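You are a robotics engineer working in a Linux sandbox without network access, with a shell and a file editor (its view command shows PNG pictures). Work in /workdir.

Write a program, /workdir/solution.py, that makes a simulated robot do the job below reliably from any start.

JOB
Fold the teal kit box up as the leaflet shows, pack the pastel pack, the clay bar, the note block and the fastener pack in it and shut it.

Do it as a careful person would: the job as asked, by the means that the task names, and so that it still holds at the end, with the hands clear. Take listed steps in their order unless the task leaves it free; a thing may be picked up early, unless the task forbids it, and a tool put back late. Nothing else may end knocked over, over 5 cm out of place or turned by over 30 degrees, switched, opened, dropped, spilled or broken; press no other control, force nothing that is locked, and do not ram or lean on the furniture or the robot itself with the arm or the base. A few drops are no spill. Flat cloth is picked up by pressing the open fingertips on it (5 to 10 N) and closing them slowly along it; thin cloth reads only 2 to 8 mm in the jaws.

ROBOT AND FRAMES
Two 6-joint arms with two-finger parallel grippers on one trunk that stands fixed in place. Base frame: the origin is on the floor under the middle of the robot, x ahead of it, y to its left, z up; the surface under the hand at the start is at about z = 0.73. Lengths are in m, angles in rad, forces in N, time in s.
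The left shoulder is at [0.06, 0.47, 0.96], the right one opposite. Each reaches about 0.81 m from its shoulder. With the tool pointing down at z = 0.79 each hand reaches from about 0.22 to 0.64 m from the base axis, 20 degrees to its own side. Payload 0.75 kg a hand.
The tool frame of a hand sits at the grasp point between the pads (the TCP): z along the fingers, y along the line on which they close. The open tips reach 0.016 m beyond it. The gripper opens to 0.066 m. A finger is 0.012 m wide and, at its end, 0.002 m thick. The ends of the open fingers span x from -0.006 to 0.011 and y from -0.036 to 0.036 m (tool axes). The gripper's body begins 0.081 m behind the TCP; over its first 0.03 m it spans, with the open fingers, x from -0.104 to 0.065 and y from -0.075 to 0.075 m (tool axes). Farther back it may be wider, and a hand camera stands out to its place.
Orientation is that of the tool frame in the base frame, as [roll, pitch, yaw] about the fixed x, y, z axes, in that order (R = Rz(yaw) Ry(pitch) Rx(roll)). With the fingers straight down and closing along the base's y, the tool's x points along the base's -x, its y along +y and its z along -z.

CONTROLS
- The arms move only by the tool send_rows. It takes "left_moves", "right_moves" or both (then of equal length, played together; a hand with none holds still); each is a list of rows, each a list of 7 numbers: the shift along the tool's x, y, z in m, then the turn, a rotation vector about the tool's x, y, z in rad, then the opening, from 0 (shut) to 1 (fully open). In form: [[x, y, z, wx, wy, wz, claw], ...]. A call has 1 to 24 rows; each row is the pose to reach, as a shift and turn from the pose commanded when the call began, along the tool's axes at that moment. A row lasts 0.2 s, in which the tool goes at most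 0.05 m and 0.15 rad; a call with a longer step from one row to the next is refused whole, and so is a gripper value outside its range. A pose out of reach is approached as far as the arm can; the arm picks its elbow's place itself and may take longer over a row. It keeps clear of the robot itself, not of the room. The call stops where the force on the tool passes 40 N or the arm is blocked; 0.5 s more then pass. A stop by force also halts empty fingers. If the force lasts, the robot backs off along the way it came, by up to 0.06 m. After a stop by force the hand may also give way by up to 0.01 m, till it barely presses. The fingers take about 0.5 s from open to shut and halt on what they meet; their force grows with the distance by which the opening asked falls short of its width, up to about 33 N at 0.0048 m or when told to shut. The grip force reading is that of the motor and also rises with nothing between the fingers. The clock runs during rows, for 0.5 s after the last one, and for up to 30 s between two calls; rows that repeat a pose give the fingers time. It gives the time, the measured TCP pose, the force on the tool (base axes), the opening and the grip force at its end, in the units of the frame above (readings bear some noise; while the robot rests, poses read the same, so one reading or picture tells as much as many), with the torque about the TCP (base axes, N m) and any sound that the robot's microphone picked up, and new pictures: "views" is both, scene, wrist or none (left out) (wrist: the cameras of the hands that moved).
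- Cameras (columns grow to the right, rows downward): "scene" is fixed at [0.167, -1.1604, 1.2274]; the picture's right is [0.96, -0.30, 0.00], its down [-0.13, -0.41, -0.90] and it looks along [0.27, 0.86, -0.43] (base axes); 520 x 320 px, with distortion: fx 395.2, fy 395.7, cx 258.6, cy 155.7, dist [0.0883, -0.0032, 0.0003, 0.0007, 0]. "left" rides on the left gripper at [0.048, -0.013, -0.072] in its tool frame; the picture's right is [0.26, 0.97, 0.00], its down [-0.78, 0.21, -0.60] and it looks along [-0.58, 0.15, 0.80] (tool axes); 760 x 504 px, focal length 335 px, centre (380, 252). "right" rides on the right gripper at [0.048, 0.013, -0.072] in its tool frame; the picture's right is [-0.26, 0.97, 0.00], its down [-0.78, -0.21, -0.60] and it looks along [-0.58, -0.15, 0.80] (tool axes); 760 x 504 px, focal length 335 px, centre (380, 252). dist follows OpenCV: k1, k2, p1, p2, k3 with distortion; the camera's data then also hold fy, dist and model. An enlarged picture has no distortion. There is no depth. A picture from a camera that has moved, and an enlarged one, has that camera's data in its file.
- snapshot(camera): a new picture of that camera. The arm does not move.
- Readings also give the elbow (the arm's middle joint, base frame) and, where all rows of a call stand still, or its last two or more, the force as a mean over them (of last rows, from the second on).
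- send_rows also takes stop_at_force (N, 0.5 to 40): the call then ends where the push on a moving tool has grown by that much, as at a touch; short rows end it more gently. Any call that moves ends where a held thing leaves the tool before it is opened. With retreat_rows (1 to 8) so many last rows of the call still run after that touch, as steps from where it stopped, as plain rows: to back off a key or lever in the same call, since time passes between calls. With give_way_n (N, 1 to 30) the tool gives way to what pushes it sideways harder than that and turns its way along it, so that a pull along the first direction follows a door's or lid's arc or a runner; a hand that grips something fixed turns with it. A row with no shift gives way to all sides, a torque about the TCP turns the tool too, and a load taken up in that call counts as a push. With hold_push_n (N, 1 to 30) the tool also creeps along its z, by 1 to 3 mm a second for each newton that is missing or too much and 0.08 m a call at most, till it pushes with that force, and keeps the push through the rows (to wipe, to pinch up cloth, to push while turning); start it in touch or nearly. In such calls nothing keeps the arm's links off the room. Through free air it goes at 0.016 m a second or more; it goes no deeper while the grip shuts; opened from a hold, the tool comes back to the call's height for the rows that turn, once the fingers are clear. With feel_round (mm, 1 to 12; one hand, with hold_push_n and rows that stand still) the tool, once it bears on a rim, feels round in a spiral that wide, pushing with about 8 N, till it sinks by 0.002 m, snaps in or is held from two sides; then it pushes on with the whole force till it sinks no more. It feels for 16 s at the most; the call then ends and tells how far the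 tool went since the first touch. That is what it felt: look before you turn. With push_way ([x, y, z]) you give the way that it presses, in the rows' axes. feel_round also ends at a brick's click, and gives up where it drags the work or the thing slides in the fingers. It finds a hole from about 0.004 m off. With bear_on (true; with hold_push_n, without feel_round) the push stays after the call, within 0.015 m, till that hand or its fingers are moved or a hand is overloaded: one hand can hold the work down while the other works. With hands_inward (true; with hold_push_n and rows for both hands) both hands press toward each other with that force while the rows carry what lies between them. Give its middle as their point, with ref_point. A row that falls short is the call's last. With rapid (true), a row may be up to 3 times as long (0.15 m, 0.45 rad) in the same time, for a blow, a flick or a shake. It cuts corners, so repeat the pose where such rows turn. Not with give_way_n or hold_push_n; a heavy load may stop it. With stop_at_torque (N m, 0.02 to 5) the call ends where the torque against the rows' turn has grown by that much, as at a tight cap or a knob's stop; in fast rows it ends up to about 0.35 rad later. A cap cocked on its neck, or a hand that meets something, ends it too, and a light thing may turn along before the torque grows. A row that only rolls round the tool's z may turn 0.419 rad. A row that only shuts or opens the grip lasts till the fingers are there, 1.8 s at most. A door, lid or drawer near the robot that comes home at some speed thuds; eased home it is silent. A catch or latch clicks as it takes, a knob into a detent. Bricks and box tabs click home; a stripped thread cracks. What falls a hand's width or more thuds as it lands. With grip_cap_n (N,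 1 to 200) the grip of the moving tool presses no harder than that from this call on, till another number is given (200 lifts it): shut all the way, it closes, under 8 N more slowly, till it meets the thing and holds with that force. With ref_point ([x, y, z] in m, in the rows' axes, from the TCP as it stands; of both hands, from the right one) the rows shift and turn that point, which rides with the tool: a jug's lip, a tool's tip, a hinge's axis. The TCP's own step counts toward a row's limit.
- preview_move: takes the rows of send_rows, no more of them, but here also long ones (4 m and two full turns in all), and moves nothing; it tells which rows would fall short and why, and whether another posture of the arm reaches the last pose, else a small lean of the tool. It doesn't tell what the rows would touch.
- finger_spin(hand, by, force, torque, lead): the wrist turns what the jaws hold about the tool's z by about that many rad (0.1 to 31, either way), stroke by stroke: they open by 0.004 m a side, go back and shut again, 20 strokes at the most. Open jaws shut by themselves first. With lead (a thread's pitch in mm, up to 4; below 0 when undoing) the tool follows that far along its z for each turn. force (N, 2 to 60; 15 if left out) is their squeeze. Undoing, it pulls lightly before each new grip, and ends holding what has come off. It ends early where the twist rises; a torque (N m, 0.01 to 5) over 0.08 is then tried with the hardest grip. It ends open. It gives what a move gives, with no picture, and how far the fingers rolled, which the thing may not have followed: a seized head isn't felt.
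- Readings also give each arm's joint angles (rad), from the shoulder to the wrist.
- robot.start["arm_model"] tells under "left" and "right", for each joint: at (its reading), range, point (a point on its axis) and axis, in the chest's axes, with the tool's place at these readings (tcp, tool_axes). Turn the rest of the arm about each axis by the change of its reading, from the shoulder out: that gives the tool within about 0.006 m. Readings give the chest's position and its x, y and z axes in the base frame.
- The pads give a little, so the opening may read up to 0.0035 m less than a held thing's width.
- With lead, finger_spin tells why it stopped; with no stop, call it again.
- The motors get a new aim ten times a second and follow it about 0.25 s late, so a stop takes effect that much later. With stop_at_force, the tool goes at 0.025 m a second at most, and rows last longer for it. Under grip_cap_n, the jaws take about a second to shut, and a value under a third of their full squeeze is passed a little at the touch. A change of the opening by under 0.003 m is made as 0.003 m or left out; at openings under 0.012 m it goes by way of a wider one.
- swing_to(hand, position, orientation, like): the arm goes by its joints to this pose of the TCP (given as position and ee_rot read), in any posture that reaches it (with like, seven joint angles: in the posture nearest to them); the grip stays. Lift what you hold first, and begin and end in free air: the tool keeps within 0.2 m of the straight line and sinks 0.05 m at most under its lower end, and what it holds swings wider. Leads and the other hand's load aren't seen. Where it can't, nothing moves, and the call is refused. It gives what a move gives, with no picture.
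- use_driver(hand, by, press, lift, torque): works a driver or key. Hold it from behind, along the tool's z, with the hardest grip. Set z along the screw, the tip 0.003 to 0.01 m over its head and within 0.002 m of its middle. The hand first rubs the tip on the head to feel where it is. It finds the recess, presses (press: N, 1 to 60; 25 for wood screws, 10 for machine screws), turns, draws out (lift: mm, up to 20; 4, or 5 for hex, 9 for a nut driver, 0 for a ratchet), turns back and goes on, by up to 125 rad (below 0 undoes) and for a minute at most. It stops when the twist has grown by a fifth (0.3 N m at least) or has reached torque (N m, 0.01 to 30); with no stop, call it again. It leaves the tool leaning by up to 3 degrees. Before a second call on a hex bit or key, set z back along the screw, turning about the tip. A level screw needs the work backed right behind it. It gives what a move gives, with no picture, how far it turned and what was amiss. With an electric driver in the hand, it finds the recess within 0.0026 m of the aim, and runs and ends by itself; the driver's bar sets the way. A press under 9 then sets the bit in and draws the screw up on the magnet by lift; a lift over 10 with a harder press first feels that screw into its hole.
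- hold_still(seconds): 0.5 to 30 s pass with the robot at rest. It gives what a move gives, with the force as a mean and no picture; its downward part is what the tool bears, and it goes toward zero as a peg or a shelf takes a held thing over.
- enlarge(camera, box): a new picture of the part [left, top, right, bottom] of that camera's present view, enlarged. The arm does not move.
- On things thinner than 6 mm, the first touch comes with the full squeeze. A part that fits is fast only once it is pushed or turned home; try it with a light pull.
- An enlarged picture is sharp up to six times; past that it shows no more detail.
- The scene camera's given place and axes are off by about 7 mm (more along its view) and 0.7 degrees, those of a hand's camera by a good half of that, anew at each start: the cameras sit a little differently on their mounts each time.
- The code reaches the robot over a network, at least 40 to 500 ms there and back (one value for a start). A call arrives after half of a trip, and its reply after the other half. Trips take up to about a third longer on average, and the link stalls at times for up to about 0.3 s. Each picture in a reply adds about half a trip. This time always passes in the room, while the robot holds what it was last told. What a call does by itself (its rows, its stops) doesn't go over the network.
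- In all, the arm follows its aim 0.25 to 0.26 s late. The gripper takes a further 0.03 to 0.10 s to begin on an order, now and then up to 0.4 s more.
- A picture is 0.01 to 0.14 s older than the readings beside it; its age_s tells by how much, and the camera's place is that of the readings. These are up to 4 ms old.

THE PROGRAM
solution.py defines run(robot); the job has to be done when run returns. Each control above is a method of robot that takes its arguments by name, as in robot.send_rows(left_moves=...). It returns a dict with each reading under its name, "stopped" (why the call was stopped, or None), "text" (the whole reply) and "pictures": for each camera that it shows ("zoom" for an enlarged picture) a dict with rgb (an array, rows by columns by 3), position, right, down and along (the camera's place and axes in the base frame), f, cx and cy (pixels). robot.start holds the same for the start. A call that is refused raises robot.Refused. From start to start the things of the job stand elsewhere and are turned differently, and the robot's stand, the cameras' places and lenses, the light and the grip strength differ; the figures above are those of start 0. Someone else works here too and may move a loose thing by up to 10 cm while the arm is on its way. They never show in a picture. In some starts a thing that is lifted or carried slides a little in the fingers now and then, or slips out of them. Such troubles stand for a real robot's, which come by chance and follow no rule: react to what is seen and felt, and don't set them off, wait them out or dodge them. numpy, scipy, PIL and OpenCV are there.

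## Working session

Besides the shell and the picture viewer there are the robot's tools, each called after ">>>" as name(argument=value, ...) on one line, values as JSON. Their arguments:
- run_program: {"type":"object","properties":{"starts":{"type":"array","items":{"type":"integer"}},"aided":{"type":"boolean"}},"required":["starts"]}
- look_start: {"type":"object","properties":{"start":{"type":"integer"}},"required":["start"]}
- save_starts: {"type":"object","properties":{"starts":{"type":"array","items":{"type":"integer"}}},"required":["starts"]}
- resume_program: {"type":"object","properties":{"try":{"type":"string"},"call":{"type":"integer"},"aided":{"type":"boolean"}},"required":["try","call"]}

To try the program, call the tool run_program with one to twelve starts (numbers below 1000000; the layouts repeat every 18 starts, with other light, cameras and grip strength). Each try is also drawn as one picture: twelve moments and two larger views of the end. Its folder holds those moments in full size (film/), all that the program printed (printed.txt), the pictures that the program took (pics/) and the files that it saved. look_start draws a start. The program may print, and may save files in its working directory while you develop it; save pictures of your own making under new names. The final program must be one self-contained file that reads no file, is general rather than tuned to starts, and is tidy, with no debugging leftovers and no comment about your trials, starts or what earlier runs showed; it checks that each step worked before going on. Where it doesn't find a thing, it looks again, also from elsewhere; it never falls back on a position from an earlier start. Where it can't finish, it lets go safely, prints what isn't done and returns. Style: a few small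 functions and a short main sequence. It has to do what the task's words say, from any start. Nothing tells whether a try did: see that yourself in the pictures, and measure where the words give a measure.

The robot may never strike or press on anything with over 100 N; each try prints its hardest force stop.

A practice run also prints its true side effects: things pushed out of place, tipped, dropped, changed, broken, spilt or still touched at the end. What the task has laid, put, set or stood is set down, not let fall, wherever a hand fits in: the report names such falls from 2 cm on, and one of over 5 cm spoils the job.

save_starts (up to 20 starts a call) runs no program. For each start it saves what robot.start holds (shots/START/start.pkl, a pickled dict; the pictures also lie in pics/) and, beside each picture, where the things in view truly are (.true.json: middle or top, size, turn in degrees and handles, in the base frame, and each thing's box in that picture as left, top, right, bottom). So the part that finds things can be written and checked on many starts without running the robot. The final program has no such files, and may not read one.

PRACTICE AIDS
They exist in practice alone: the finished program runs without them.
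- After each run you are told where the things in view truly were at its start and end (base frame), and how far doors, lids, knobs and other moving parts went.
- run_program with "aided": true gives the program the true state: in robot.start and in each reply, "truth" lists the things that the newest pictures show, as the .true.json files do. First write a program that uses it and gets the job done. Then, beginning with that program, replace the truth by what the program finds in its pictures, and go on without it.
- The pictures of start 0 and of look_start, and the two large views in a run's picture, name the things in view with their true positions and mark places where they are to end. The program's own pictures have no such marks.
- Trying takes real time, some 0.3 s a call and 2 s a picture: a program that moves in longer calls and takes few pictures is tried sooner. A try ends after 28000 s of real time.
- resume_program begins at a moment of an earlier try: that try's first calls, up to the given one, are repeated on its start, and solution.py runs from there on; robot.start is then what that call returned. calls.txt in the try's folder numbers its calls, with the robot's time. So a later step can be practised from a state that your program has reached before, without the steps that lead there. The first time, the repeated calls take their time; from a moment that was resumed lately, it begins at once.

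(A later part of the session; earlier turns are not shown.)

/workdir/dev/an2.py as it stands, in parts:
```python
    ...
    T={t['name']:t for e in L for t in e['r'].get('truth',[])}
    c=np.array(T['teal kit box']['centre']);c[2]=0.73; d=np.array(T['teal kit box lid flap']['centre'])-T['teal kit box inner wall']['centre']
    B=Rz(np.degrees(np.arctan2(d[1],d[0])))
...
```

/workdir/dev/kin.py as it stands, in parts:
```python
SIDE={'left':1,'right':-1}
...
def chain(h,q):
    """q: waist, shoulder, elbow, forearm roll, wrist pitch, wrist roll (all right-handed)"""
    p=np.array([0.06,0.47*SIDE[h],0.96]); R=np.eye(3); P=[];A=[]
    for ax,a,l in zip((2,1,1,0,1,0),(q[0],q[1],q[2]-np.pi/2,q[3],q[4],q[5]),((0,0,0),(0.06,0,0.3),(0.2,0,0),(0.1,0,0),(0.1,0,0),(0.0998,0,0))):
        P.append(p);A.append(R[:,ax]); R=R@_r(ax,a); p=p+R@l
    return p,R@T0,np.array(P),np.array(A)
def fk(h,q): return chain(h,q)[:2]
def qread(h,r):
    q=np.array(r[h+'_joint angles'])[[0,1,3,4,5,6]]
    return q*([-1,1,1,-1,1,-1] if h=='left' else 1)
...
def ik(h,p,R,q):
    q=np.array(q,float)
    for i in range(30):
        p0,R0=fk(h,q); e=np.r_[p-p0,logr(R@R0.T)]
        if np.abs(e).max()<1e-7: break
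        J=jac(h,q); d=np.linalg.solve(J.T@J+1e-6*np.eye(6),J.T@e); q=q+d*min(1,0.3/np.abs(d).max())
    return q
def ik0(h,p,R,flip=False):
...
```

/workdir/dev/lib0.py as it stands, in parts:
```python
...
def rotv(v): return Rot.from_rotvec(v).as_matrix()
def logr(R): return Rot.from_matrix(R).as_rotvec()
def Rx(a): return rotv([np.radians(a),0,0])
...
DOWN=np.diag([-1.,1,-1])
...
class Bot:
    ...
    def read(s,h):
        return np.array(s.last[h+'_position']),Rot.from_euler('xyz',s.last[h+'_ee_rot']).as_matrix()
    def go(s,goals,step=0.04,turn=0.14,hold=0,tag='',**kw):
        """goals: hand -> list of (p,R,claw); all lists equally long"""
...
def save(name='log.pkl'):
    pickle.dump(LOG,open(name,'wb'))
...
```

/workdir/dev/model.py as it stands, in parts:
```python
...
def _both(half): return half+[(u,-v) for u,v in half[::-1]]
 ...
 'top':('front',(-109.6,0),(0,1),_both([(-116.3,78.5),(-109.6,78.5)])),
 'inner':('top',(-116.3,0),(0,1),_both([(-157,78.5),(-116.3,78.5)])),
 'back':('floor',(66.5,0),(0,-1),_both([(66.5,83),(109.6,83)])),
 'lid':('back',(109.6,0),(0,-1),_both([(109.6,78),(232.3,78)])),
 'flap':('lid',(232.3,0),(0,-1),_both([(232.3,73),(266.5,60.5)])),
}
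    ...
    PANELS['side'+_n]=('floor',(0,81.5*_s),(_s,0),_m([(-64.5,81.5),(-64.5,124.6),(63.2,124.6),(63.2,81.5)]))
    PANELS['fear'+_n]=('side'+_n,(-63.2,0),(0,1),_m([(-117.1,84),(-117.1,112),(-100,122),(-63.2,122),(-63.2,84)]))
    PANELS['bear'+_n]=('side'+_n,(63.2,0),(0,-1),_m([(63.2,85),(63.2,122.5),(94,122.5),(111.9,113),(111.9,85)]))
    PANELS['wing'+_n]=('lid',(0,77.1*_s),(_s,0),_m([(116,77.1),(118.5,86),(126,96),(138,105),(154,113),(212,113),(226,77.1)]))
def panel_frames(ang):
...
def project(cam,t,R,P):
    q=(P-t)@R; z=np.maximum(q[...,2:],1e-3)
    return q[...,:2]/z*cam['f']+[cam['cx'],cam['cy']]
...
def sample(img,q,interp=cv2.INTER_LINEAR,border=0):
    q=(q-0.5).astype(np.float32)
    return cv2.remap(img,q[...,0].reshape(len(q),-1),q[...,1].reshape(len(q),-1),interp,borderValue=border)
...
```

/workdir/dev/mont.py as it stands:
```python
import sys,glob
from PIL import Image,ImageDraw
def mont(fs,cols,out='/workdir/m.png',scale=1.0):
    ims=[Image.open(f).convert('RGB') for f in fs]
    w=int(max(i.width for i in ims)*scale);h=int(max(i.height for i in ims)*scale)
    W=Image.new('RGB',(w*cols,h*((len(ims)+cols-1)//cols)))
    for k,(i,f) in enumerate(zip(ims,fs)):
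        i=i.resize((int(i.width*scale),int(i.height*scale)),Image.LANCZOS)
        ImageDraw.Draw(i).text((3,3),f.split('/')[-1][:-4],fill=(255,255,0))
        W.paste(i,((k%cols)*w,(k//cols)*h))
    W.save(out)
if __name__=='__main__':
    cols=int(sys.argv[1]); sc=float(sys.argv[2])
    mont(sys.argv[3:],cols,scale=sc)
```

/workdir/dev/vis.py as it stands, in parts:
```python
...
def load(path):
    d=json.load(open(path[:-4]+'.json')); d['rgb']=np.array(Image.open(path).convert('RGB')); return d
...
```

View /workdir/m.png

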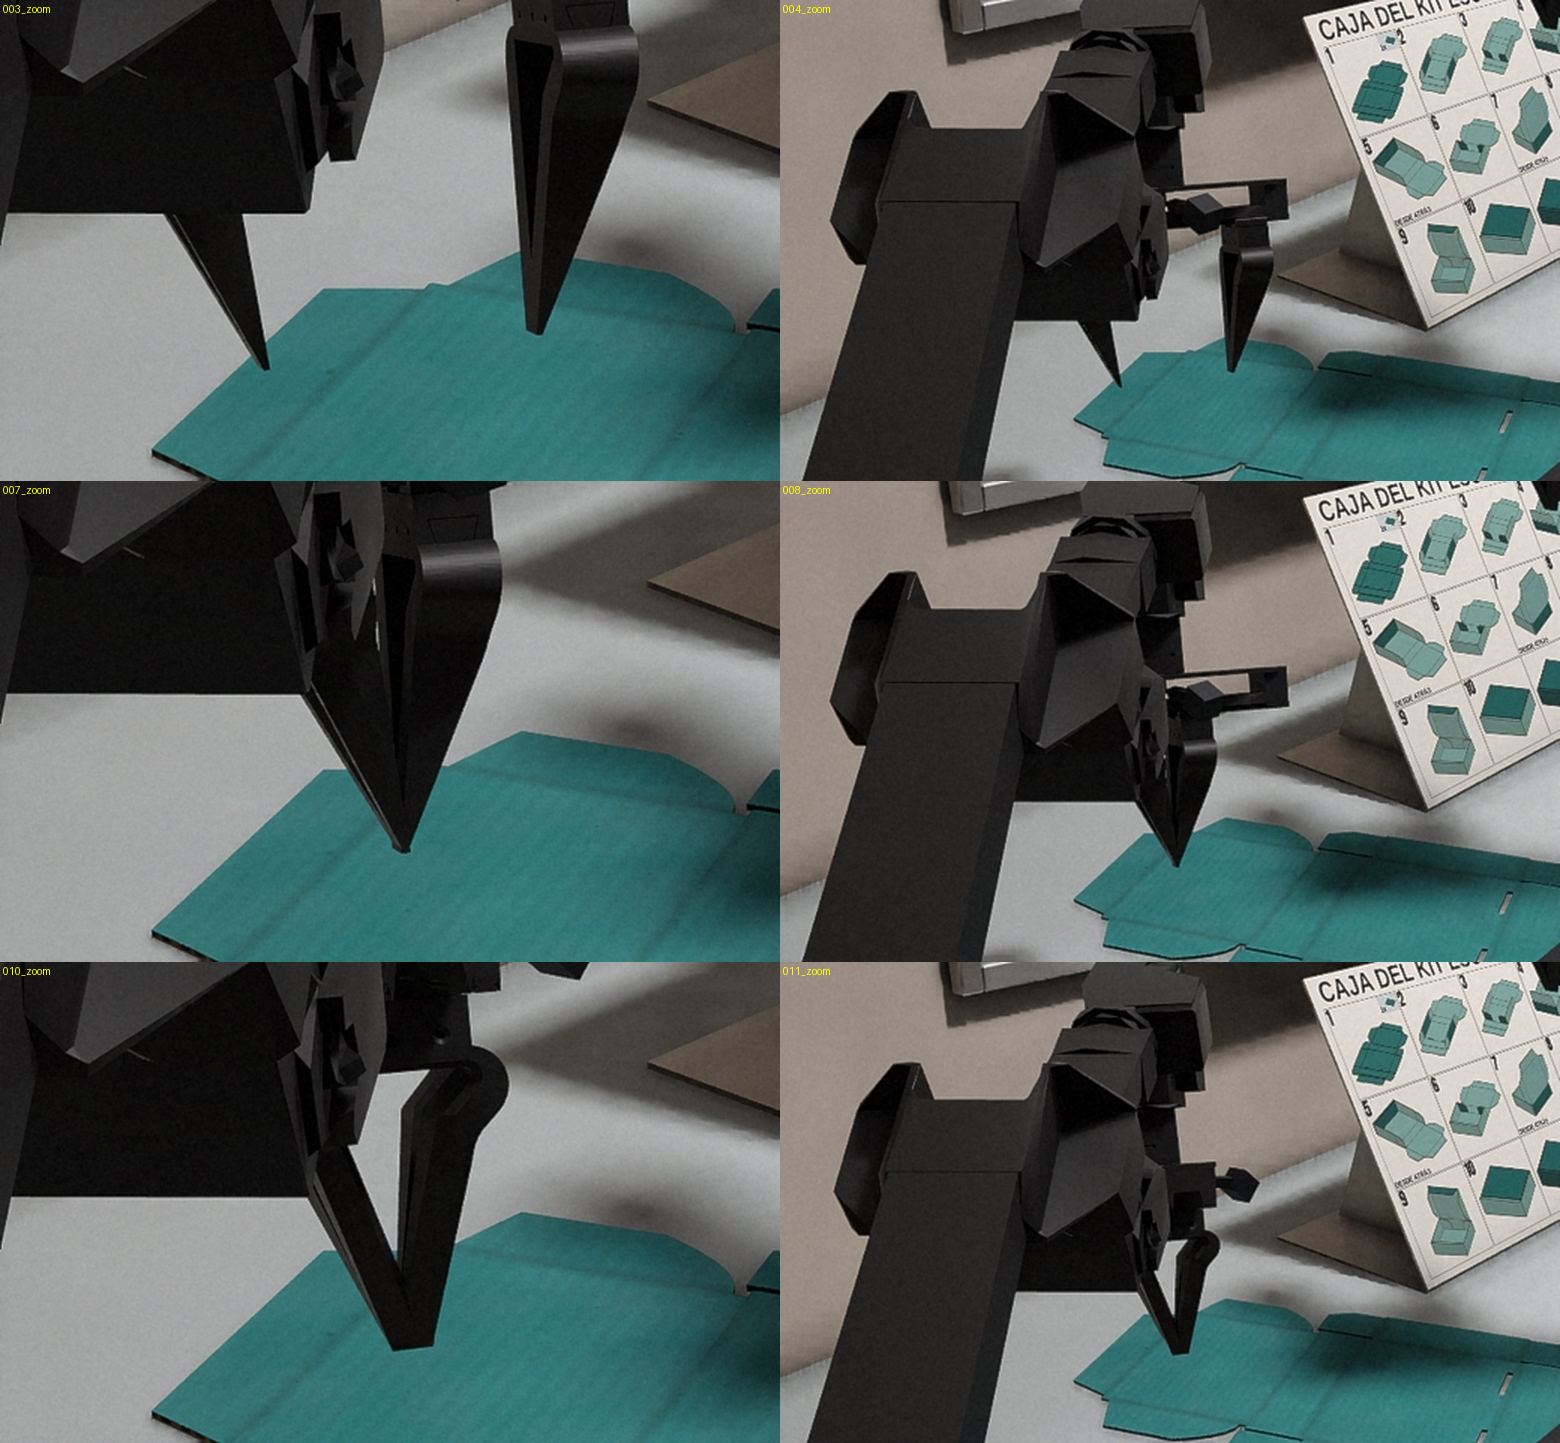

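```bash
cd /workdir; sed -i "s/T\['teal kit box lid flap'\]/T['teal kit box lid']/; s/T\['teal kit box inner wall'\]/T['teal kit box front wall']/" dev/an2.py; time python3 dev/an2.py
```

```text
88 0.28739509685410347
front [-109.6  -83. ] [-109.6   83. ] 22 out 0.41  ends 0.09 0.68
top [-116.3   78.5] [-109.6   78.5] 17 out 0.57  ends 0.57 0.57
inner [-157.    78.5] [-116.3   78.5] 189 out -0.53  ends -1.47 0.13
inner [-116.3  -78.5] [-157.   -78.5] 146 out -1.10  ends -0.31 -1.99
inner [-157.   -78.5] [-157.    78.5] 458 out 0.06  ends 0.00 0.12
back [109.6  83. ] [109.6 -83. ] 52 out -0.41  ends -0.46 -0.43
lid [109.6  78. ] [232.3  78. ] 73 out 0.21  ends 0.01 0.36
lid [232.3  78. ] [232.3 -78. ] 65 out -0.09  ends -0.03 -0.13
lid [232.3 -78. ] [109.6 -78. ] 77 out -0.04  ends 0.26 -0.24
flap [232.3  73. ] [266.5  60.5] 365 out 0.21  ends -0.28 0.69
flap [266.5  60.5] [266.5 -60.5] 861 out 0.15  ends 0.28 0.17
flap [266.5 -60.5] [232.3 -73. ] 204 out 0.00  ends 0.45 -0.35
sideL [-64.5 124.6] [ 63.2 124.6] 1718 out -0.03  ends -0.07 0.01
fearL [-117.1   84. ] [-117.1  112. ] 96 out 0.23  ends 0.30 0.34
fearL [-117.1  112. ] [-100.  122.] 81 out 0.07  ends 0.75 -0.35
fearL [-100.  122.] [-63.2 122. ] 204 out 0.47  ends 0.44 0.53
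fearL [-63.2  84. ] [-117.1   84. ] 20 out -1.01  ends -0.17 -1.03
bearL [ 63.2 122.5] [ 94.  122.5] 461 out 0.32  ends 0.22 0.34
bearL [ 94.  122.5] [111.9 113. ] 243 out -0.20  ends -0.39 0.06
bearL [111.9 113. ] [111.9  85. ] 338 out 0.10  ends 0.17 0.24
wingL [116.   77.1] [118.5  86. ] 64 out 1.66  ends 1.55 1.58
wingL [118.5  86. ] [126.  96.] 110 out 0.95  ends 1.59 0.33
wingL [126.  96.] [138. 105.] 184 out 0.02  ends 0.43 -0.41
wingL [138. 105.] [154. 113.] 240 out -0.19  ends -0.23 -0.18
wingL [154. 113.] [212. 113.] 726 out -0.36  ends -0.48 -0.24
wingL [212. 113.] [226.   77.1] 368 out -0.38  ends -0.50 -0.35
sideR [  63.2 -124.6] [ -64.5 -124.6] 1231 out -0.05  ends 0.00 -0.19
fearR [ -63.2 -122. ] [-100. -122.] 223 out 0.31  ends 0.27 0.37
fearR [-100. -122.] [-117.1 -112. ] 84 out 0.19  ends -0.20 0.64
fearR [-117.1 -112. ] [-117.1  -84. ] 114 out 0.83  ends 0.70 0.97
bearR [111.9 -85. ] [ 111.9 -113. ] 298 out 0.26  ends 0.43 0.33
bearR [ 111.9 -113. ] [  94.  -122.5] 185 out -0.16  ends 0.21 -0.40
bearR [  94.  -122.5] [  63.2 -122.5] 340 out 0.23  ends 0.39 0.05
wingR [226.  -77.1] [ 212. -113.] 249 out -0.13  ends -0.31 -0.08
wingR [ 212. -113.] [ 154. -113.] 475 out -0.27  ends -0.20 -0.40
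wingR [ 154. -113.] [ 138. -105.] 205 out -0.21  ends -0.23 -0.36
wingR [ 138. -105.] [126. -96.] 160 out -0.05  ends -0.44 0.24
wingR [126. -96.] [118.5 -86. ] 109 out 0.96  ends 0.50 1.16
wingR [118.5 -86. ] [116.  -77.1] 55 out 1.44  ends 1.14 1.32
real	0m5.179s
user	0m4.499s
sys	0m0.255s
```

```bash
cd /workdir; python3 - <<'EOF'
s=open('dev/model.py').read()
s=s.replace("_both([(-157,78.5),(-116.3,78.5)])","_both([(-157,76.7),(-116.3,78.5)])")
s=s.replace("[(116,77.1),(118.5,86),(126,96),(138,105),(154,113),(212,113),(226,77.1)]","[(114.7,77.1),(117,86.5),(125.7,96.3),(138,104.8),(154,112.7),(211.8,112.7),(225.7,77.1)]")
s=s.replace("[(-117.1,84),(-117.1,112),(-100,122),(-63.2,122),(-63.2,84)]","[(-117.4,83.6),(-117.4,112.6),(-98.5,122.4),(-63.2,122.4),(-63.2,83.6)]")
s=s.replace("[(63.2,85),(63.2,122.5),(94,122.5),(111.9,113),(111.9,85)]","[(63.2,85),(63.2,122.7),(93,122.7),(112,113),(112,85)]")
s=s.replace("[(232.3,73),(266.5,60.5)]","[(232.3,72.7),(266.6,61)]")
open('dev/model.py','w').write(s)
EOF
python3 dev/an2.py | head -1
cat > dev/an3.py <<'EOF'
for f in ('lib0','kin','model'): exec(open(f'/workdir/dev/{f}.py').read())
from scipy.optimize import least_squares
fits=pickle.load(open('/workdir/dev/fits.pkl','rb'))
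def grav(h,q):
    p,R,P,A=chain(h,q)
    pts=[(0.8,(P[1]+P[2])/2,1),(0.35,P[2]*0.4+P[3]*0.6,2),(0.4,(P[3]+P[4])/2,3),(0.12,P[4]*.5+P[5]*.5,4),(0.55,p-0.11*R[:,2]-0.015*R[:,0],5)]
    return np.array([sum(m*np.cross(c-P[j],[0,0,-9.81])@A[j] for m,c,l in pts if l>=j) for j in range(6)])
for run in ['008_start7','008_start14']:
  for h in SIDE:
    D=[]
    for f in fits:
        if f['run']!=run or f['h']!=h or np.median(abs(f['res']))>0.6 or f['found']<0.4: continue
        r=f['r']; p=np.array(r[h+'_position']); R=Rot.from_euler('xyz',r[h+'_ee_rot']).as_matrix(); q=ik(h,p,R,qread(h,r))
        B,c=f['B'],f['c']; tc=R.T@(B@f['t0']/1000+c-p); Rc=R.T@B@f['R0']
        D.append(dict(q=q,p=p,R=R,tc=tc,Rc=Rc,f=f,g=grav(h,q),qc=ik(h,*f['cmd'],q)))
    tc=np.mean([d['tc'] for d in D],0); Rc=Rot.from_matrix([d['Rc'] for d in D]).mean().as_matrix()
    print(run,h,len(D),tc*1000,np.std([d['tc'] for d in D],0)*1000)
    def err(x,d,mode):
        dq=x[:6]/1000+ (x[15:21]*d['g']/1000 if mode>=1 else 0)+(x[21:27]*np.tanh(d['g']/0.03)/1000 if mode>=2 else 0)+(x[27:33]*np.tanh((d['qc']-d['q'])/0.003)/1000 if mode>=3 else 0)
        p,R=fk(h,d['q']+dq); f=d['f']
        B=f['B']@rotv([0,0,x[14]/1000]); c=f['c']+np.r_[x[12:14],0]/1000
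        t=B.T@(p+R@(tc+x[6:9]/1000)-c)*1000; Rw=B.T@R@rotv(x[9:12]/1000)@Rc
        return np.r_[t-f['t'],logr(Rw@f['R'].T)*1000]
    E=np.array([err(np.zeros(33),d,0) for d in D]); print('  raw mean',E.mean(0).round(1),'sd',E.std(0).round(1))
    for mode in range(4):
        def res(x):
            o=[]
            for d in D:
                C=np.linalg.inv(d['f']['H'])*1.0+np.diag([.3]*3+[1.5]*3)**2
                o.append(np.linalg.cholesky(np.linalg.inv(C)).T@err(x,d,mode))
            return np.r_[np.concatenate(o),x/np.r_[[30]*6,[4]*3,[7]*3,.5,.5,3,[20]*6,[20]*6,[10]*6]]
        s=least_squares(res,np.zeros(33),loss='soft_l1'); x=s.x
        E=np.array([err(x,d,mode) for d in D])
        print('  mode',mode,'cost %.0f'%s.cost,'sd',E.std(0).round(1),'off',x[:6].round(0),'cam',x[6:12].round(1),*[x[15+6*k:21+6*k].round(1) for k in range(mode)])
EOF
python3 dev/an3.py
```

```text
88 0.19929027872950655
008_start7 left 21 [ 48.115  -12.9748 -72.278 ] [0.2256 0.2732 0.1418]
  raw mean [  9.5   3.4   2.6 -12.6  30.3 -16.4] sd [1.9 2.4 1.9 8.4 6.6 5.9]
  mode 0 cost 59 sd [1.4 0.9 1.4 4.9 6.4 2. ] off [-16.  -5.   9.  32. -28. -11.] cam [ 3.1  2.2  2.4  1.7 -0.5 -1. ]
  mode 1 cost 59 sd [1.4 0.9 1.4 4.8 6.3 2. ] off [-16.  -7.   7.  32. -28. -11.] cam [ 3.   2.2  2.6  1.6 -0.3 -1. ] [-0.   0.1  0.5  1.3  4.5  5. ]
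  mode 2 cost 58 sd [1.4 0.9 1.4 4.8 6.3 1.9] off [-16.  -5.   6.  26. -28. -12.] cam [ 3.   2.2  2.6  1.7 -0.2 -1. ] [ 0.   0.1  0.2  0.9 -3.8  1.3] [ 0.  -2.   2.6  6.1  1.2  0.4]
  mode 3 cost 56 sd [1.4 0.9 1.4 4.6 6.1 2.1] off [-15.  -1.  11.  27. -29. -13.] cam [ 3.1  2.1  2.2  1.9  0.4 -1. ] [-0.  -0.4 -1.7  0.5 -5.5  3.9] [ 0.  -0.7  4.6  5.4  1.5 -0.2] [ 1.5 -0.4  0.2 -0.1 -0.2  0.8]
008_start7 right 22 [ 48.3332  12.8644 -72.5829] [0.4988 0.4938 0.278 ]
  raw mean [  7.1  -3.1   0.1  -6.6  29.2 -79.9] sd [ 4.5  4.1  2.9 14.  20.1  8.8]
  mode 0 cost 104 sd [1.6 2.8 1.2 9.6 2.9 2.1] off [ 11.   8. -14. -22. -20. -63.] cam [-0.  -1.7  0.3  2.3 -5.5 -1.3]
  mode 1 cost 101 sd [1.6 2.8 1.1 9.8 2.9 2.2] off [ 11.   8. -11. -22. -20. -63.] cam [-0.  -1.7  0.6  2.3 -5.4 -1.3] [-0.  -0.2 -0.6  9.8 -0.3  3.1]
  mode 2 cost 100 sd [1.6 2.8 1.1 9.8 2.9 2.2] off [ 11.   5.  -9. -22. -19. -63.] cam [-0.1 -1.7  0.7  2.2 -5.5 -1.3] [ 0.  -0.3 -0.  10.7  7.9  0. ] [-0.   2.4 -4.  -0.1 -1.3  0.4]
  mode 3 cost 97 sd [1.6 2.7 1.1 9.8 2.9 2. ] off [ 11.   4.  -8. -23. -20. -62.] cam [-0.2 -1.7  0.8  2.1 -5.6 -1.3] [ 0.  -0.  -0.3 11.1  7.   0.2] [ 0.   1.7 -3.4 -0.  -0.8  0.4] [-0.5  0.3 -0.1 -0.4 -1.1 -0.4]
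008_start14 left 22 [ 48.2647 -12.9675 -72.2472] [0.2165 0.2037 0.1286]
  raw mean [  3.8   3.3   2.4 -24.8  22.4   0.8] sd [ 3.6  2.3  1.4  8.2 11.1  6.9]
  mode 0 cost 125 sd [3.  1.7 1.1 6.5 8.9 4. ] off [-10.  -3.   5.  37.  -5. -19.] cam [ 2.9 -1.9  1.6 -2.9 -2.1 -0.7]
  mode 1 cost 124 sd [3.  1.7 1.1 6.5 9.  4. ] off [-10.  -4.   4.  37.  -6. -19.] cam [ 2.8 -2.   2.1 -2.6 -2.  -0.7] [-0.  -0.1  0.3  4.7  9.3  5. ]
  mode 2 cost 124 sd [3.  1.7 1.1 6.5 9.  4. ] off [-10.  -3.   3.  37.  -4. -19.] cam [ 2.8 -1.9  2.2 -2.5 -1.9 -0.7] [-0.  -0.1  0.1  2.5 10.1  2.1] [ 0.  -1.2  1.4  0.6 -1.   0.7]
  mode 3 cost 121 sd [3.  1.6 1.1 6.8 9.2 4. ] off [-10.  -4.   5.  37.  -4. -19.] cam [ 2.8 -1.9  2.2 -2.6 -2.  -0.7] [-0.   0.2 -1.3  4.4 15.4  1.9] [ 0.  -1.6  2.4  0.4 -0.8  0.9] [-0.   1.3  2.3  0.   1.9  0. ]
008_start14 right 22 [ 48.085   13.0686 -72.5976] [0.3687 0.3239 0.2278]
  raw mean [  2.8  -2.6   6.6 -53.  -16.1  90.4] sd [ 6.1  4.5  3.9 16.5  9.3 16.2]
  mode 0 cost 152 sd [1.8 2.8 1.4 9.4 3.8 3.6] off [-24.  -6.   4.  54. -46.  39.] cam [-2.2  3.5  8.3 -1.8 13.   0.8]
  mode 1 cost 144 sd [1.9 2.7 1.3 9.2 3.9 3.7] off [-20. -26.  20.  53. -48.  41.] cam [-2.1  3.2  9.  -2.  13.3  0.9] [ 0.   1.9 -2.1 -2.1  5.2 -8.1]
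  mode 2 cost 143 sd [1.9 2.7 1.3 9.2 4.  3.8] off [-19. -19.  15.  53. -49.  41.] cam [-2.1  3.1  8.9 -2.  13.   0.9] [-0.   2.1 -2.1 -3.2  0.1 -0.3] [-0.  -7.6  6.2  0.1  0.5 -1.2]
  mode 3 cost 142 sd [1.9 2.6 1.2 9.1 3.9 3.9] off [-19. -20.  17.  53. -48.  40.] cam [-2.1  3.2  9.2 -2.2 13.3  0.9] [ 0.   2.1 -3.3 -2.6  0.6 -0.1] [-0.  -7.8  6.9 -0.1  0.6 -1.1] [ 0.7 -0.4 -0.3 -0.1  0.2  0.1]
```

```bash
cd /workdir; cat > dev/an4.py <<'EOF'
exec(open('/workdir/dev/an3.py').read().split("for run in")[0])
for run in ['008_start7','008_start14']:
  for h in SIDE:
    D=[]
    for f in fits:
        if f['run']!=run or f['h']!=h or np.median(abs(f['res']))>0.6 or f['found']<0.4: continue
        r=f['r']; p=np.array(r[h+'_position']); R=Rot.from_euler('xyz',r[h+'_ee_rot']).as_matrix(); q=ik(h,p,R,qread(h,r))
        B,c=f['B'],f['c']; tc=R.T@(B@f['t0']/1000+c-p); Rc=R.T@B@f['R0']; cam=dict(f=f['f'],cx=0,cy=0)
        ok=abs(f['res'])<1.0
        D.append(dict(q=q,p=p,R=R,tc=tc,Rc=Rc,f=f,g=grav(h,q),qc=ik(h,*f['cmd'],q),P=f['P'][ok],n=f['n'][ok],tg=(np.sum(project(cam,f['t'],f['R'],f['P'])*f['n'],1)-f['res'])[ok]))
    print(run,h,len(D),D[0]['f']['f'])
    def err(x,d):
        dq=(x[:6]+x[15:21]*d['g']+x[21:27]*np.tanh(d['g']/0.03)+x[27:33]*np.tanh((d['qc']-d['q'])/0.003))/1000
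        p,R=fk(h,d['q']+dq); f=d['f']
        B=f['B']@rotv([0,0,x[14]/1000]); c=f['c']+np.r_[x[12:14],0]/1000
        t=B.T@(p+R@(d['tc']+x[6:9]/1000)-c)*1000; Rw=B.T@R@rotv(x[9:12]/1000)@d['Rc']
        u=project(dict(f=1,cx=0,cy=0),t,Rw,d['P']); u=u*(1+x[33]/1000+x[34]/1000*np.sum(u*u,1)[:,None])*f['f']+x[35:37]
        return np.sum(u*d['n'],1)-d['tg']-x[37]
    sig=np.r_[[30]*6,[4]*3,[7]*3,.5,.5,3,[20]*6,[20]*6,[10]*6,20,50,5,5,.3]
    for name,act in [('off',[]),('intr',[33,34,35,36,37]),('+grav',[*range(15,27),33,34,35,36,37]),('+fric',range(15,38))]:
        act=list(range(15))+list(act)
        def full(y): x=np.zeros(38); x[act]=y; return x
        def res(y): x=full(y); return np.r_[np.concatenate([err(x,d) for d in D])/3,x/sig]
        s=least_squares(res,np.zeros(len(act))); x=full(s.x)
        print('  ',name,'rms %.2f'%np.concatenate([err(x,d) for d in D]).std(),'off',x[:6].round(0),'cam',x[6:12].round(1),x[33:].round(1),*[x[15+6*k:21+6*k].round(1) for k in range(3) if x[16+6*k]])
EOF
python3 dev/an4.py
```

```text
008_start7 left 21 335.3
   off rms 1.08 off [-15.  -2.   2.  30. -27. -12.] cam [ 3.3  2.   3.6 -0.1 -1.7 -0.7] [0. 0. 0. 0. 0.]
   intr rms 1.04 off [-15.  -2.   3.  29. -27. -12.] cam [ 3.8  1.3  0.9 -0.  -4.9 -0.6] [ 8.5  3.8 -1.1  2.5  0.3]
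   +grav rms 0.96 off [-13. -24.  40.   5. -28. -10.] cam [ 5.9  0.6  0.1  0.9 -5.3 -0.8] [19.9  6.6 -1.8  1.6  0.2] [  0.    3.  -13.5   4.   11.8   6.4] [  0.  -10.5  17.6  21.3   0.3  -4.2]
   +fric rms 0.87 off [-12. -17.  45.  11. -28. -10.] cam [ 5.7  0.6 -0.5  1.8 -5.4 -1. ] [17.4  5.1 -1.9  1.7  0.1] [ -0.    2.2 -15.9   3.9   7.3  10.9] [-0.  -7.7 19.9 16.8  0.6 -3.7] [ 1.4 -0.3  0.7 -1.  -0.1  0.6]
008_start7 right 22 335.3
   off rms 0.85 off [ 21.   8. -13. -24. -19. -63.] cam [ 0.1 -2.   0.1  1.9 -5.8 -1.7] [0. 0. 0. 0. 0.]
   intr rms 0.83 off [ 21.   8. -13. -24. -19. -63.] cam [ 0.4 -1.9 -0.6  2.5 -6.2 -1.7] [ 4.5  1.  -0.2  0.7  0.5]
   +grav rms 0.82 off [ 21.  -5.  -2. -23. -20. -64.] cam [-0.7 -1.6  2.4  3.1 -5.2 -2.1] [1.2 1.6 0.4 0.6 0.7] [-0.   0.7  0.2 26.2  4.6  0.9] [ 0.  -2.4 -0.9 -0.   0.   1.3]
   +fric rms 0.77 off [ 21. -10.   2. -24. -20. -64.] cam [-1.  -1.9  3.3  2.3 -3.7 -2.2] [-1.3  2.9  0.1  0.1  0.5] [ 0.   1.2 -0.4 33.7  7.7  4.8] [ 0.  -4.6  0.9  0.2  0.7  2.5] [-0.5  0.2 -0.4 -1.  -1.7 -0.2]
008_start14 left 22 335.3
   off rms 0.84 off [-10.  -2.   6.  37.  -5. -19.] cam [ 2.9 -1.8  0.7 -0.3 -2.  -0.9] [0. 0. 0. 0. 0.]
   intr rms 0.69 off [-10.  -1.   4.  37.  -4. -19.] cam [ 2.  -2.2  0.5 -0.5 -9.2 -0.8] [-0.2 -3.6 -1.7  3.5  0.5]
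   +grav rms 0.66 off [-10.   1.  -0.  37.  -5. -18.] cam [  2.3  -2.3  -0.3  -1.1 -10.1  -0.7] [ 0.6 -3.7 -1.9  3.8  0.6] [-0.  -0.1  1.1 -2.6 -4.7 -2.9] [-0.   0.5 -0.2 -0.9  0.6  1.2]
   +fric rms 0.64 off [-10.   1.   2.  37.  -5. -19.] cam [  2.3  -2.5  -0.4  -1.1 -10.4  -0.7] [ 0.7 -3.9 -2.1  3.9  0.6] [ 0.   0.   0.1 -1.4 -4.4 -2.5] [-0.   0.3  0.7 -1.1  0.2  0.9] [-0.   0.2  0.6 -0.6  0.6  0.7]
008_start14 right 22 335.3
   off rms 1.02 off [-11.  -8.   9.  57. -46.  37.] cam [-1.5  3.3  8.4 -1.5 10.5  1.1] [0. 0. 0. 0. 0.]
   intr rms 0.95 off [-11.  -6.   8.  57. -46.  37.] cam [-2.4  2.6  8.7 -1.2  9.5  1.1] [ 0.4 -4.2 -0.8  1.4  0.9]
   +grav rms 0.92 off [-10. -16.  12.  55. -49.  40.] cam [-1.8  2.9  7.7 -1.5  9.3  1.1] [ 3.6 -1.8 -0.6  1.4  0.8] [-0.   1.9 -0.2  2.2 -9.7 -2.7] [ 0.  -7.2  5.5 -0.4  0.5 -3.4]
   +fric rms 0.91 off [-10. -17.  12.  55. -50.  40.] cam [-1.7  3.   8.  -1.5 10.5  1.3] [ 3.4 -1.  -0.6  0.9  0.8] [-0.   1.9  0.4  3.4 -8.6 -2.1] [-0.  -7.5  5.3 -0.2  0.4 -3.1] [ 0.2  0.1  0.1 -0.8 -0.3 -0.1]
```

```bash
cd /workdir; cat > dev/e6.py <<'EOF'
def run(robot):
    b=Bot(robot); t0=time.time()
    Q={'left':ik0('left',np.array([0.34,0.05,0.82]),Rx(-15)@DOWN),'right':ik0('right',np.array([0.33,-0.25,0.82]),Rx(15)@DOWN)}
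    b.go({h:[(*fk(h,Q[h]),1)] for h in Q},hold=2)
    for d in [0.003]*14+[-0.003]*18+[0]*3+[0.02,0.02,-0.02,-0.02,-0.02,0.04,-0.04]:
        for h in Q: Q[h]=Q[h]+d*np.array([1,1,-1,1,1,1])
        b.go({h:[(*fk(h,Q[h]),1)] for h in Q},hold=0 if d else 10,tag='s')
    save()
EOF
cat dev/lib0.py dev/kin.py dev/e6.py > solution.py
```

```text
(no output)
```

>>> run_program(starts=[12], aided=true)

```text
start 12: the program ran to its end; ended at 55 s after 43 calls; force stops 0; side effects: none; picture: runs/009_start12/film.png
truly, at the start (base frame, m): teal kit box middle [0.322, -0.169, 0.731], turned -90.0 degrees; pastel pack middle [0.442, 0.137, 0.747], turned -101.0 degrees; teal kit box inside top [0.323, -0.169, 0.733], turned -90.0 degrees; clay bar middle [0.354, 0.154, 0.748], turned -101.0 degrees; note block middle [0.423, 0.036, 0.747], turned -101.0 degrees; fastener pack middle [0.334, 0.053, 0.748], turned -101.0 degrees; teal kit box back wall middle [0.41, -0.169, 0.731], turned to -0.0 degrees (shut 90.0, open 0.0); teal kit box left back ear middle [0.409, -0.066, 0.731], turned to 0.0 degrees (shut 90.0, open 0.0); teal kit box left side middle [0.322, -0.066, 0.731], turned to 0.0 degrees (shut 90.0, open 0.0); teal kit box lid middle [0.493, -0.169, 0.731], turned to -0.0 degrees (shut 90.0, open 0.0); school goods board middle [0.39, 0.101, 0.734], turned -101.0 degrees; teal kit box left lid wing middle [0.496, -0.076, 0.731], turned to 0.0 degrees (shut 90.0, open 0.0); teal kit box right back ear middle [0.409, -0.272, 0.731], turned to 0.0 degrees (shut 90.0, open 0.0); teal kit box right side middle [0.321, -0.272, 0.731], turned to 0.0 degrees (shut 90.0, open 0.0); teal kit box right lid wing middle [0.495, -0.262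, 0.731], turned to 0.0 degrees (shut 90.0, open 0.0); teal kit box front wall middle [0.233, -0.169, 0.731], turned to -0.0 degrees (shut 90.0, open 0.0)
truly, at the end (base frame, m): teal kit box middle [0.322, -0.169, 0.731], turned -90.0 degrees; pastel pack middle [0.442, 0.137, 0.747], turned -101.0 degrees; teal kit box inside top [0.323, -0.169, 0.733], turned -90.0 degrees; clay bar middle [0.354, 0.154, 0.748], turned -101.0 degrees; note block middle [0.423, 0.036, 0.747], turned -101.0 degrees; fastener pack middle [0.334, 0.053, 0.748], turned -101.0 degrees; teal kit box right side middle [0.321, -0.272, 0.731], turned to 0.0 degrees (shut 90.0, open 0.0); teal kit box right back ear middle [0.409, -0.272, 0.731], turned to 0.0 degrees (shut 90.0, open 0.0); school goods board middle [0.39, 0.101, 0.734], turned -101.0 degrees; teal kit box left side middle [0.322, -0.066, 0.731], turned to 0.0 degrees (shut 90.0, open 0.0); teal kit box right front ear middle [0.231, -0.272, 0.731], turned to -0.0 degrees (shut 90.0, open 0.0); teal kit box back wall middle [0.41, -0.169, 0.731], turned to -0.0 degrees (shut 90.0, open 0.0); teal kit box left back ear middle [0.409, -0.066, 0.731], turned to 0.0 degrees (shut 90.0, open 0.0); teal kit box front wall middle [0.233, -0.169, 0.731], turned to -0.0 degrees (shut 90.0, open 0.0); teal kit box left front ear middle [0.231, -0.066, 0.731], turned to -0.0 degrees (shut 90.0, open 0.0); teal kit box right lid wing middle [0.495, -0.262, 0.731], turned to 0.0 degrees (shut 90.0, open 0.0)
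truly, parts that move: teal kit box back wall turns from 90 (shut) to 0 (open) degrees: -0 at the start, -0 to -0 on the way, -0 at the end; teal kit box left back ear turns from 90 (shut) to 0 (open) degrees: 0 at the start, 0 to 0 on the way, 0 at the end; teal kit box left side turns from 90 (shut) to 0 (open) degrees: 0 at the start, 0 to 0 on the way, 0 at the end; teal kit box lid turns from 90 (shut) to 0 (open) degrees: -0 at the start, -0 to -0 on the way, -0 at the end; teal kit box left lid wing turns from 90 (shut) to 0 (open) degrees: 0 at the start, 0 to 0 on the way, 0 at the end; teal kit box right back ear turns from 90 (shut) to 0 (open) degrees: 0 at the start, 0 to 0 on the way, 0 at the end; teal kit box right side turns from 90 (shut) to 0 (open) degrees: 0 at the start, 0 to 0 on the way, 0 at the end; teal kit box right lid wing turns from 90 (shut) to 0 (open) degrees: 0 at the start, 0 to 0 on the way, 0 at the end
```

```bash
cd /workdir; python3 - <<'EOF'
exec(open('/workdir/dev/lib0.py').read());exec(open('/workdir/dev/kin.py').read())
L=pickle.load(open(f'/workdir/runs/009_start12/log.pkl','rb'))
for e in L[1:]:
    o=''
    for h in SIDE:
        r=e['r']; q=qread(h,r); qc=ik(h,*e['cmd'][h],q); qm=ik(h,np.array(r[h+'_position']),Rot.from_euler('xyz',r[h+'_ee_rot']).as_matrix(),q)
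        o+=' '.join('%d'%round(x) for x in (qm-qc)*1000*[1,1,-1,1,1,1])+' | '
    print(o)
EOF
```

```text
5 -3 7 6 5 -5 | 5 -1 5 0 6 5 | 
1 -2 5 1 4 -2 | 1 -5 1 0 0 -2 | 
-2 -5 2 -2 1 1 | -2 -8 -3 5 3 -6 | 
-4 -4 0 6 5 0 | -4 -11 -5 1 0 -8 | 
-6 -6 -2 4 3 -5 | -7 -10 -6 11 -1 -10 | 
-3 -5 -1 1 5 -3 | -8 -10 -9 12 -4 -18 | 
-3 -7 -3 1 3 -5 | -6 -8 -2 7 4 -10 | 
-2 -8 -4 -2 3 -2 | -6 -10 -4 7 -1 -13 | 
-4 -9 -6 -1 -1 -5 | -6 -9 -2 2 5 -6 | 
-5 -8 -9 1 -1 -7 | -3 -9 -4 3 -1 -10 | 
-5 -9 -8 2 -2 -9 | -6 -8 -5 10 -1 -12 | 
-2 -8 -7 -4 1 -2 | -4 -9 -8 10 -5 -14 | 
-5 -10 -9 -3 -3 0 | -6 -5 -2 8 1 -12 | 
-6 -6 -4 5 5 -3 | -4 -7 -5 5 -3 -14 | 
-4 -7 -6 2 1 -5 | -6 -10 -7 11 -5 -14 | 
-1 -3 -1 5 6 -2 | -2 -7 -4 14 -2 -11 | 
2 0 2 8 2 0 | 0 -4 -1 14 -4 -10 | 
5 2 5 12 3 -3 | 3 -1 3 14 1 -6 | 
3 6 9 15 8 -7 | 8 2 5 12 -1 -1 | 
4 9 11 6 7 -4 | 5 5 6 15 2 -4 | 
7 12 13 5 9 0 | 7 7 9 9 4 0 | 
5 14 9 6 7 2 | 3 10 8 13 5 -7 | 
5 17 12 10 10 0 | 2 7 2 13 -4 -10 | 
6 16 5 5 1 4 | 3 9 4 9 1 -5 | 
7 18 7 8 4 6 | 1 12 7 15 4 -14 | 
4 15 5 10 -3 -1 | 3 10 6 15 -1 -13 | 
4 18 9 14 3 -3 | 4 11 9 16 2 -11 | 
7 20 12 8 7 -1 | 6 8 8 3 2 -4 | 
4 17 6 9 0 1 | 8 11 11 5 4 -1 | 
7 17 7 10 1 5 | 4 10 7 17 4 -15 | 
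6 20 12 11 7 -5 | 5 4 -1 15 -6 -12 | 
6 20 10 8 2 -1 | 6 7 1 16 -5 -14 | 
6 20 10 10 3 0 | 3 10 4 16 2 -9 | 
6 19 9 10 3 -1 | 2 9 4 16 3 -11 | 
5 17 9 10 4 1 | 1 8 4 16 2 -12 | 
4 16 9 10 5 0 | 1 7 4 15 3 -11 | 
-4 -4 -10 2 -5 -10 | -4 -11 -11 11 -8 -18 | 
1 -7 -7 -6 1 -1 | -7 -12 -11 12 -5 -20 | 
5 12 12 12 13 -1 | 8 9 8 11 5 -1 | 
5 19 10 11 6 -1 | 6 11 7 15 1 -5 | 
5 17 8 9 2 9 | 2 9 7 18 3 -14 | 
-1 -6 -3 1 4 -7 | -7 -11 -8 12 -1 -22 | 
6 21 17 8 8 7 | 2 6 10 11 9 -7 | 
```

```bash
cd /workdir
python3 - <<'EOF'
from PIL import Image
ims=[Image.open(f'/workdir/runs/003_start12/pics/{n}_right.png').crop((200,110,540,290)).resize((1190,630),Image.BICUBIC).point(lambda v:min(255,int(255*(v/255)**0.5))) for n in ('009','006')]
W=Image.new('RGB',(1190,1260)); W.paste(ims[0],(0,0)); W.paste(ims[1],(0,630)); W.save('/workdir/m.png')
EOF
```

```text
(no output)
```

View /workdir/m.png

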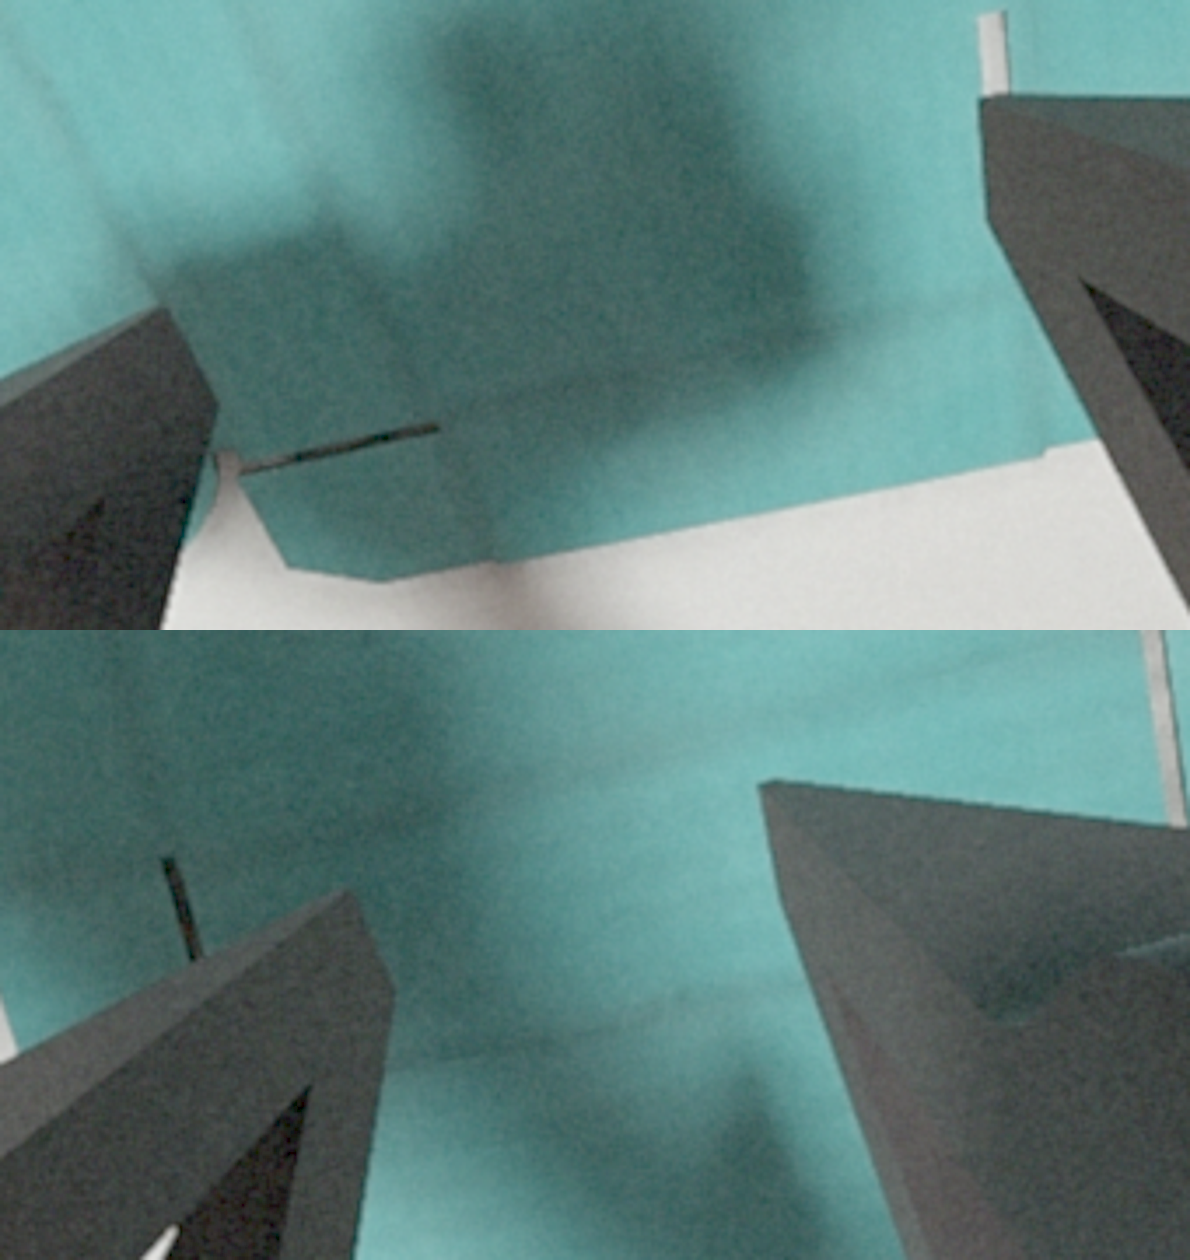

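```bash
cd /workdir; cat > dev/an5.py <<'EOF'
for f in ('lib0','kin','model'): exec(open(f'/workdir/dev/{f}.py').read())
from scipy.optimize import least_squares
from PIL import Image
def nominal(r,h,cam):
    p=np.array(r[h+'_position']); R=Rot.from_euler('xyz',r[h+'_ee_rot']).as_matrix()
    return R.T@(cam['position']-p)*1000,R.T@np.array([cam['right'],cam['down'],cam['along']]).T
G=[] # groups: (h,[(gray,w)],f)
noms={h:[] for h in SIDE}
for s in range(18):
    r=pickle.load(open(f'/workdir/shots/{s}/start.pkl','rb'))
    for h in SIDE:
        cam=r['pictures'][h]; noms[h].append(nominal(r,h,cam)); G.append((h,[(cam['rgb'],66.)],cam['f'],s))
NOM={h:(np.mean([n[0] for n in noms[h]],0),Rot.from_matrix([n[1] for n in noms[h]]).mean().as_matrix()) for h in SIDE}
print(NOM, [np.std([n[0] for n in noms[h]],0) for h in SIDE], set(g[2] for g in G))
G[25]=('right',[(np.array(Image.open(f'/workdir/runs/003_start12/pics/{n}_right.png')),w) for n,w in (('009',66.),('003',66.),('006',33.))],335.3,12)
def pts(m,w):
    xa,xb,y0,th,ax,ay,cx,zt=m; P=[];D=[]
    for s in (1,-1):
        y=w/2+y0
        for l in np.linspace(2,26,14): P.append([xa+ax*l,s*(y+th+ay*l),zt-l]); D.append([ax*s,ay,-s])
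        for f in np.linspace(.15,.85,8): P.append([xa+(xb-xa)*f,s*y,zt]); D.append([s,0,0])
        for l in np.linspace(2,50,18): P.append([xb-cx*l,s*y,zt-l]); D.append([cx*s,0,s])
    return np.array(P),np.array(D)
m=np.array([10,-1,0,1.2,.25,.38,.27,16.]); X=np.zeros((len(G),6))
def view(g,x): t,R=NOM[g[0]]; return dict(f=g[2],cx=380,cy=252),t+x[:3],rotv(x[3:]/1000)@R
def edges(gray,p,n,reach):
    s=np.arange(-reach-3,reach+3.1,.5); c=sample(gray,p[:,None]+n[:,None]*s[:,None]); i=np.arange(6,len(s)-6)
    g=c[:,i+1]-c[:,i-1]; sc=np.where((c[:,i-5]<60)&(c[:,i+5]>1.6*c[:,i-5]+10),g/(c[:,i+5]+5),0); j=sc.argmax(1); r=np.arange(len(p)); k=i[j]
    a,b,cc=c[r,k]-c[r,k-2],g[r,j],c[r,k+2]-c[r,k]
    return np.where(sc[r,j]>.05,s[k]+np.clip(.25*(a-cc)/np.minimum(a-2*b+cc,-1e-6),-.5,.5),np.nan)
gr=[[cv2.GaussianBlur(im.astype(np.float32).max(2),(0,0),.8) for im,w in g[1]] for g in G]
for it,reach in enumerate((30,25,15,8,5,3,3)):
    obs=[]
    for gi,g in enumerate(G):
        for (im,w),gray in zip(g[1],gr[gi]):
            P,D=pts(m,w); v=view(g,X[gi]); p=project(*v,P); d=project(*v,P+D*.1)-p; n=d[:,::-1]*[1,-1]/np.linalg.norm(d,axis=1)[:,None]
            cen=project(*v,np.array([[4,s*(w/2+2),0.] for s in (1,-1)])).repeat(40,0); n*=np.sign(np.sum((p-cen)*n,1))[:,None]
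            off=edges(gray,p,n,reach); ok=np.isfinite(off); obs.append((gi,w,ok,n[ok],np.sum(p*n,1)[ok]+off[ok]))
    def res(z):
        m,X=z[:8],z[8:].reshape(-1,6); PP={w:pts(m,w)[0] for w in (33.,66.)}
        return np.r_[np.concatenate([np.sum(project(*view(G[gi],X[gi]),PP[w][ok])*n,1)-tg for gi,w,ok,n,tg in obs]),(X/([3]*3+[6]*3)).ravel()*.5,(m[7]-16)*.1,(m[2])*.1]
    s=least_squares(res,np.r_[m,X.ravel()],loss='soft_l1',f_scale=.5,max_nfev=12); m,X=s.x[:8],s.x[8:].reshape(-1,6)
    print(reach,m,np.median(abs(s.fun)),np.mean([o[2].mean() for o in obs]))
print(X.mean(0),X.std(0)); print(X[[14,15,28,29]].round(1))
EOF
time python3 dev/an5.py
```

```text
{'left': (array([ 48.2722, -12.7657, -72.3019]), array([[ 0.2561, -0.7756, -0.577 ],
       [ 0.9667,  0.2056,  0.1527],
       [ 0.0001, -0.5969,  0.8024]])), 'right': (array([ 48.3482,  12.7864, -72.5559]), array([[-0.2558, -0.7756, -0.5771],
       [ 0.9667, -0.2054, -0.1525],
       [-0.0003, -0.5969,  0.8023]]))} [array([0.3184, 0.3959, 0.1649]), array([0.4927, 0.5188, 0.1638])] {335.3}
30 [ 8.0526 -1.8428  0.8903  0.5397  0.2764  0.1422  0.1937 15.9839] 1.8498122184088288 0.868092105263158
25 [ 8.3227 -1.8174  0.9021  0.6302  0.2458  0.2766  0.1847 16.1483] 1.509747889210658 0.9085526315789475
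15 [ 8.4744 -1.8658  0.8983  0.105   0.2257  0.3548  0.1963 16.4549] 0.6149281578867942 0.911842105263158
8 [ 8.146  -2.8425  1.4063 -1.0022  0.214   0.402   0.1918 17.9982] 0.4236526427541776 0.9069078947368421
5 [ 6.9537 -3.8051  1.4636  0.1471  0.26    0.2535  0.1641 19.9804] 0.13131929695430244 0.9088815789473687
3 [ 6.8351 -3.8353  1.4196  0.5913  0.2598  0.2521  0.164  19.8524] 0.12356582848670428 0.9046052631578947
3 [ 6.9657 -3.644   1.2899  0.6547  0.2588  0.2542  0.164  19.5071] 0.11625620316414143 0.9075657894736839
[-0.0626  0.1846  0.1731 -1.3281 -0.672   0.7101] [ 2.2491  3.7876  2.9337 30.1938  6.3327 11.9847]
[[  3.1   4.6   1.   26.3   3.9  14.2]
 [ -0.1  -4.1  -0.4 -23.5  -6.5  -1.1]
 [  3.4   2.1  -1.2  33.    4.6  19.3]
 [ -1.5  -0.4   6.5 -41.6   5.1  -7.5]]
real	0m25.599s
user	0m38.886s
sys	0m0.243s
```

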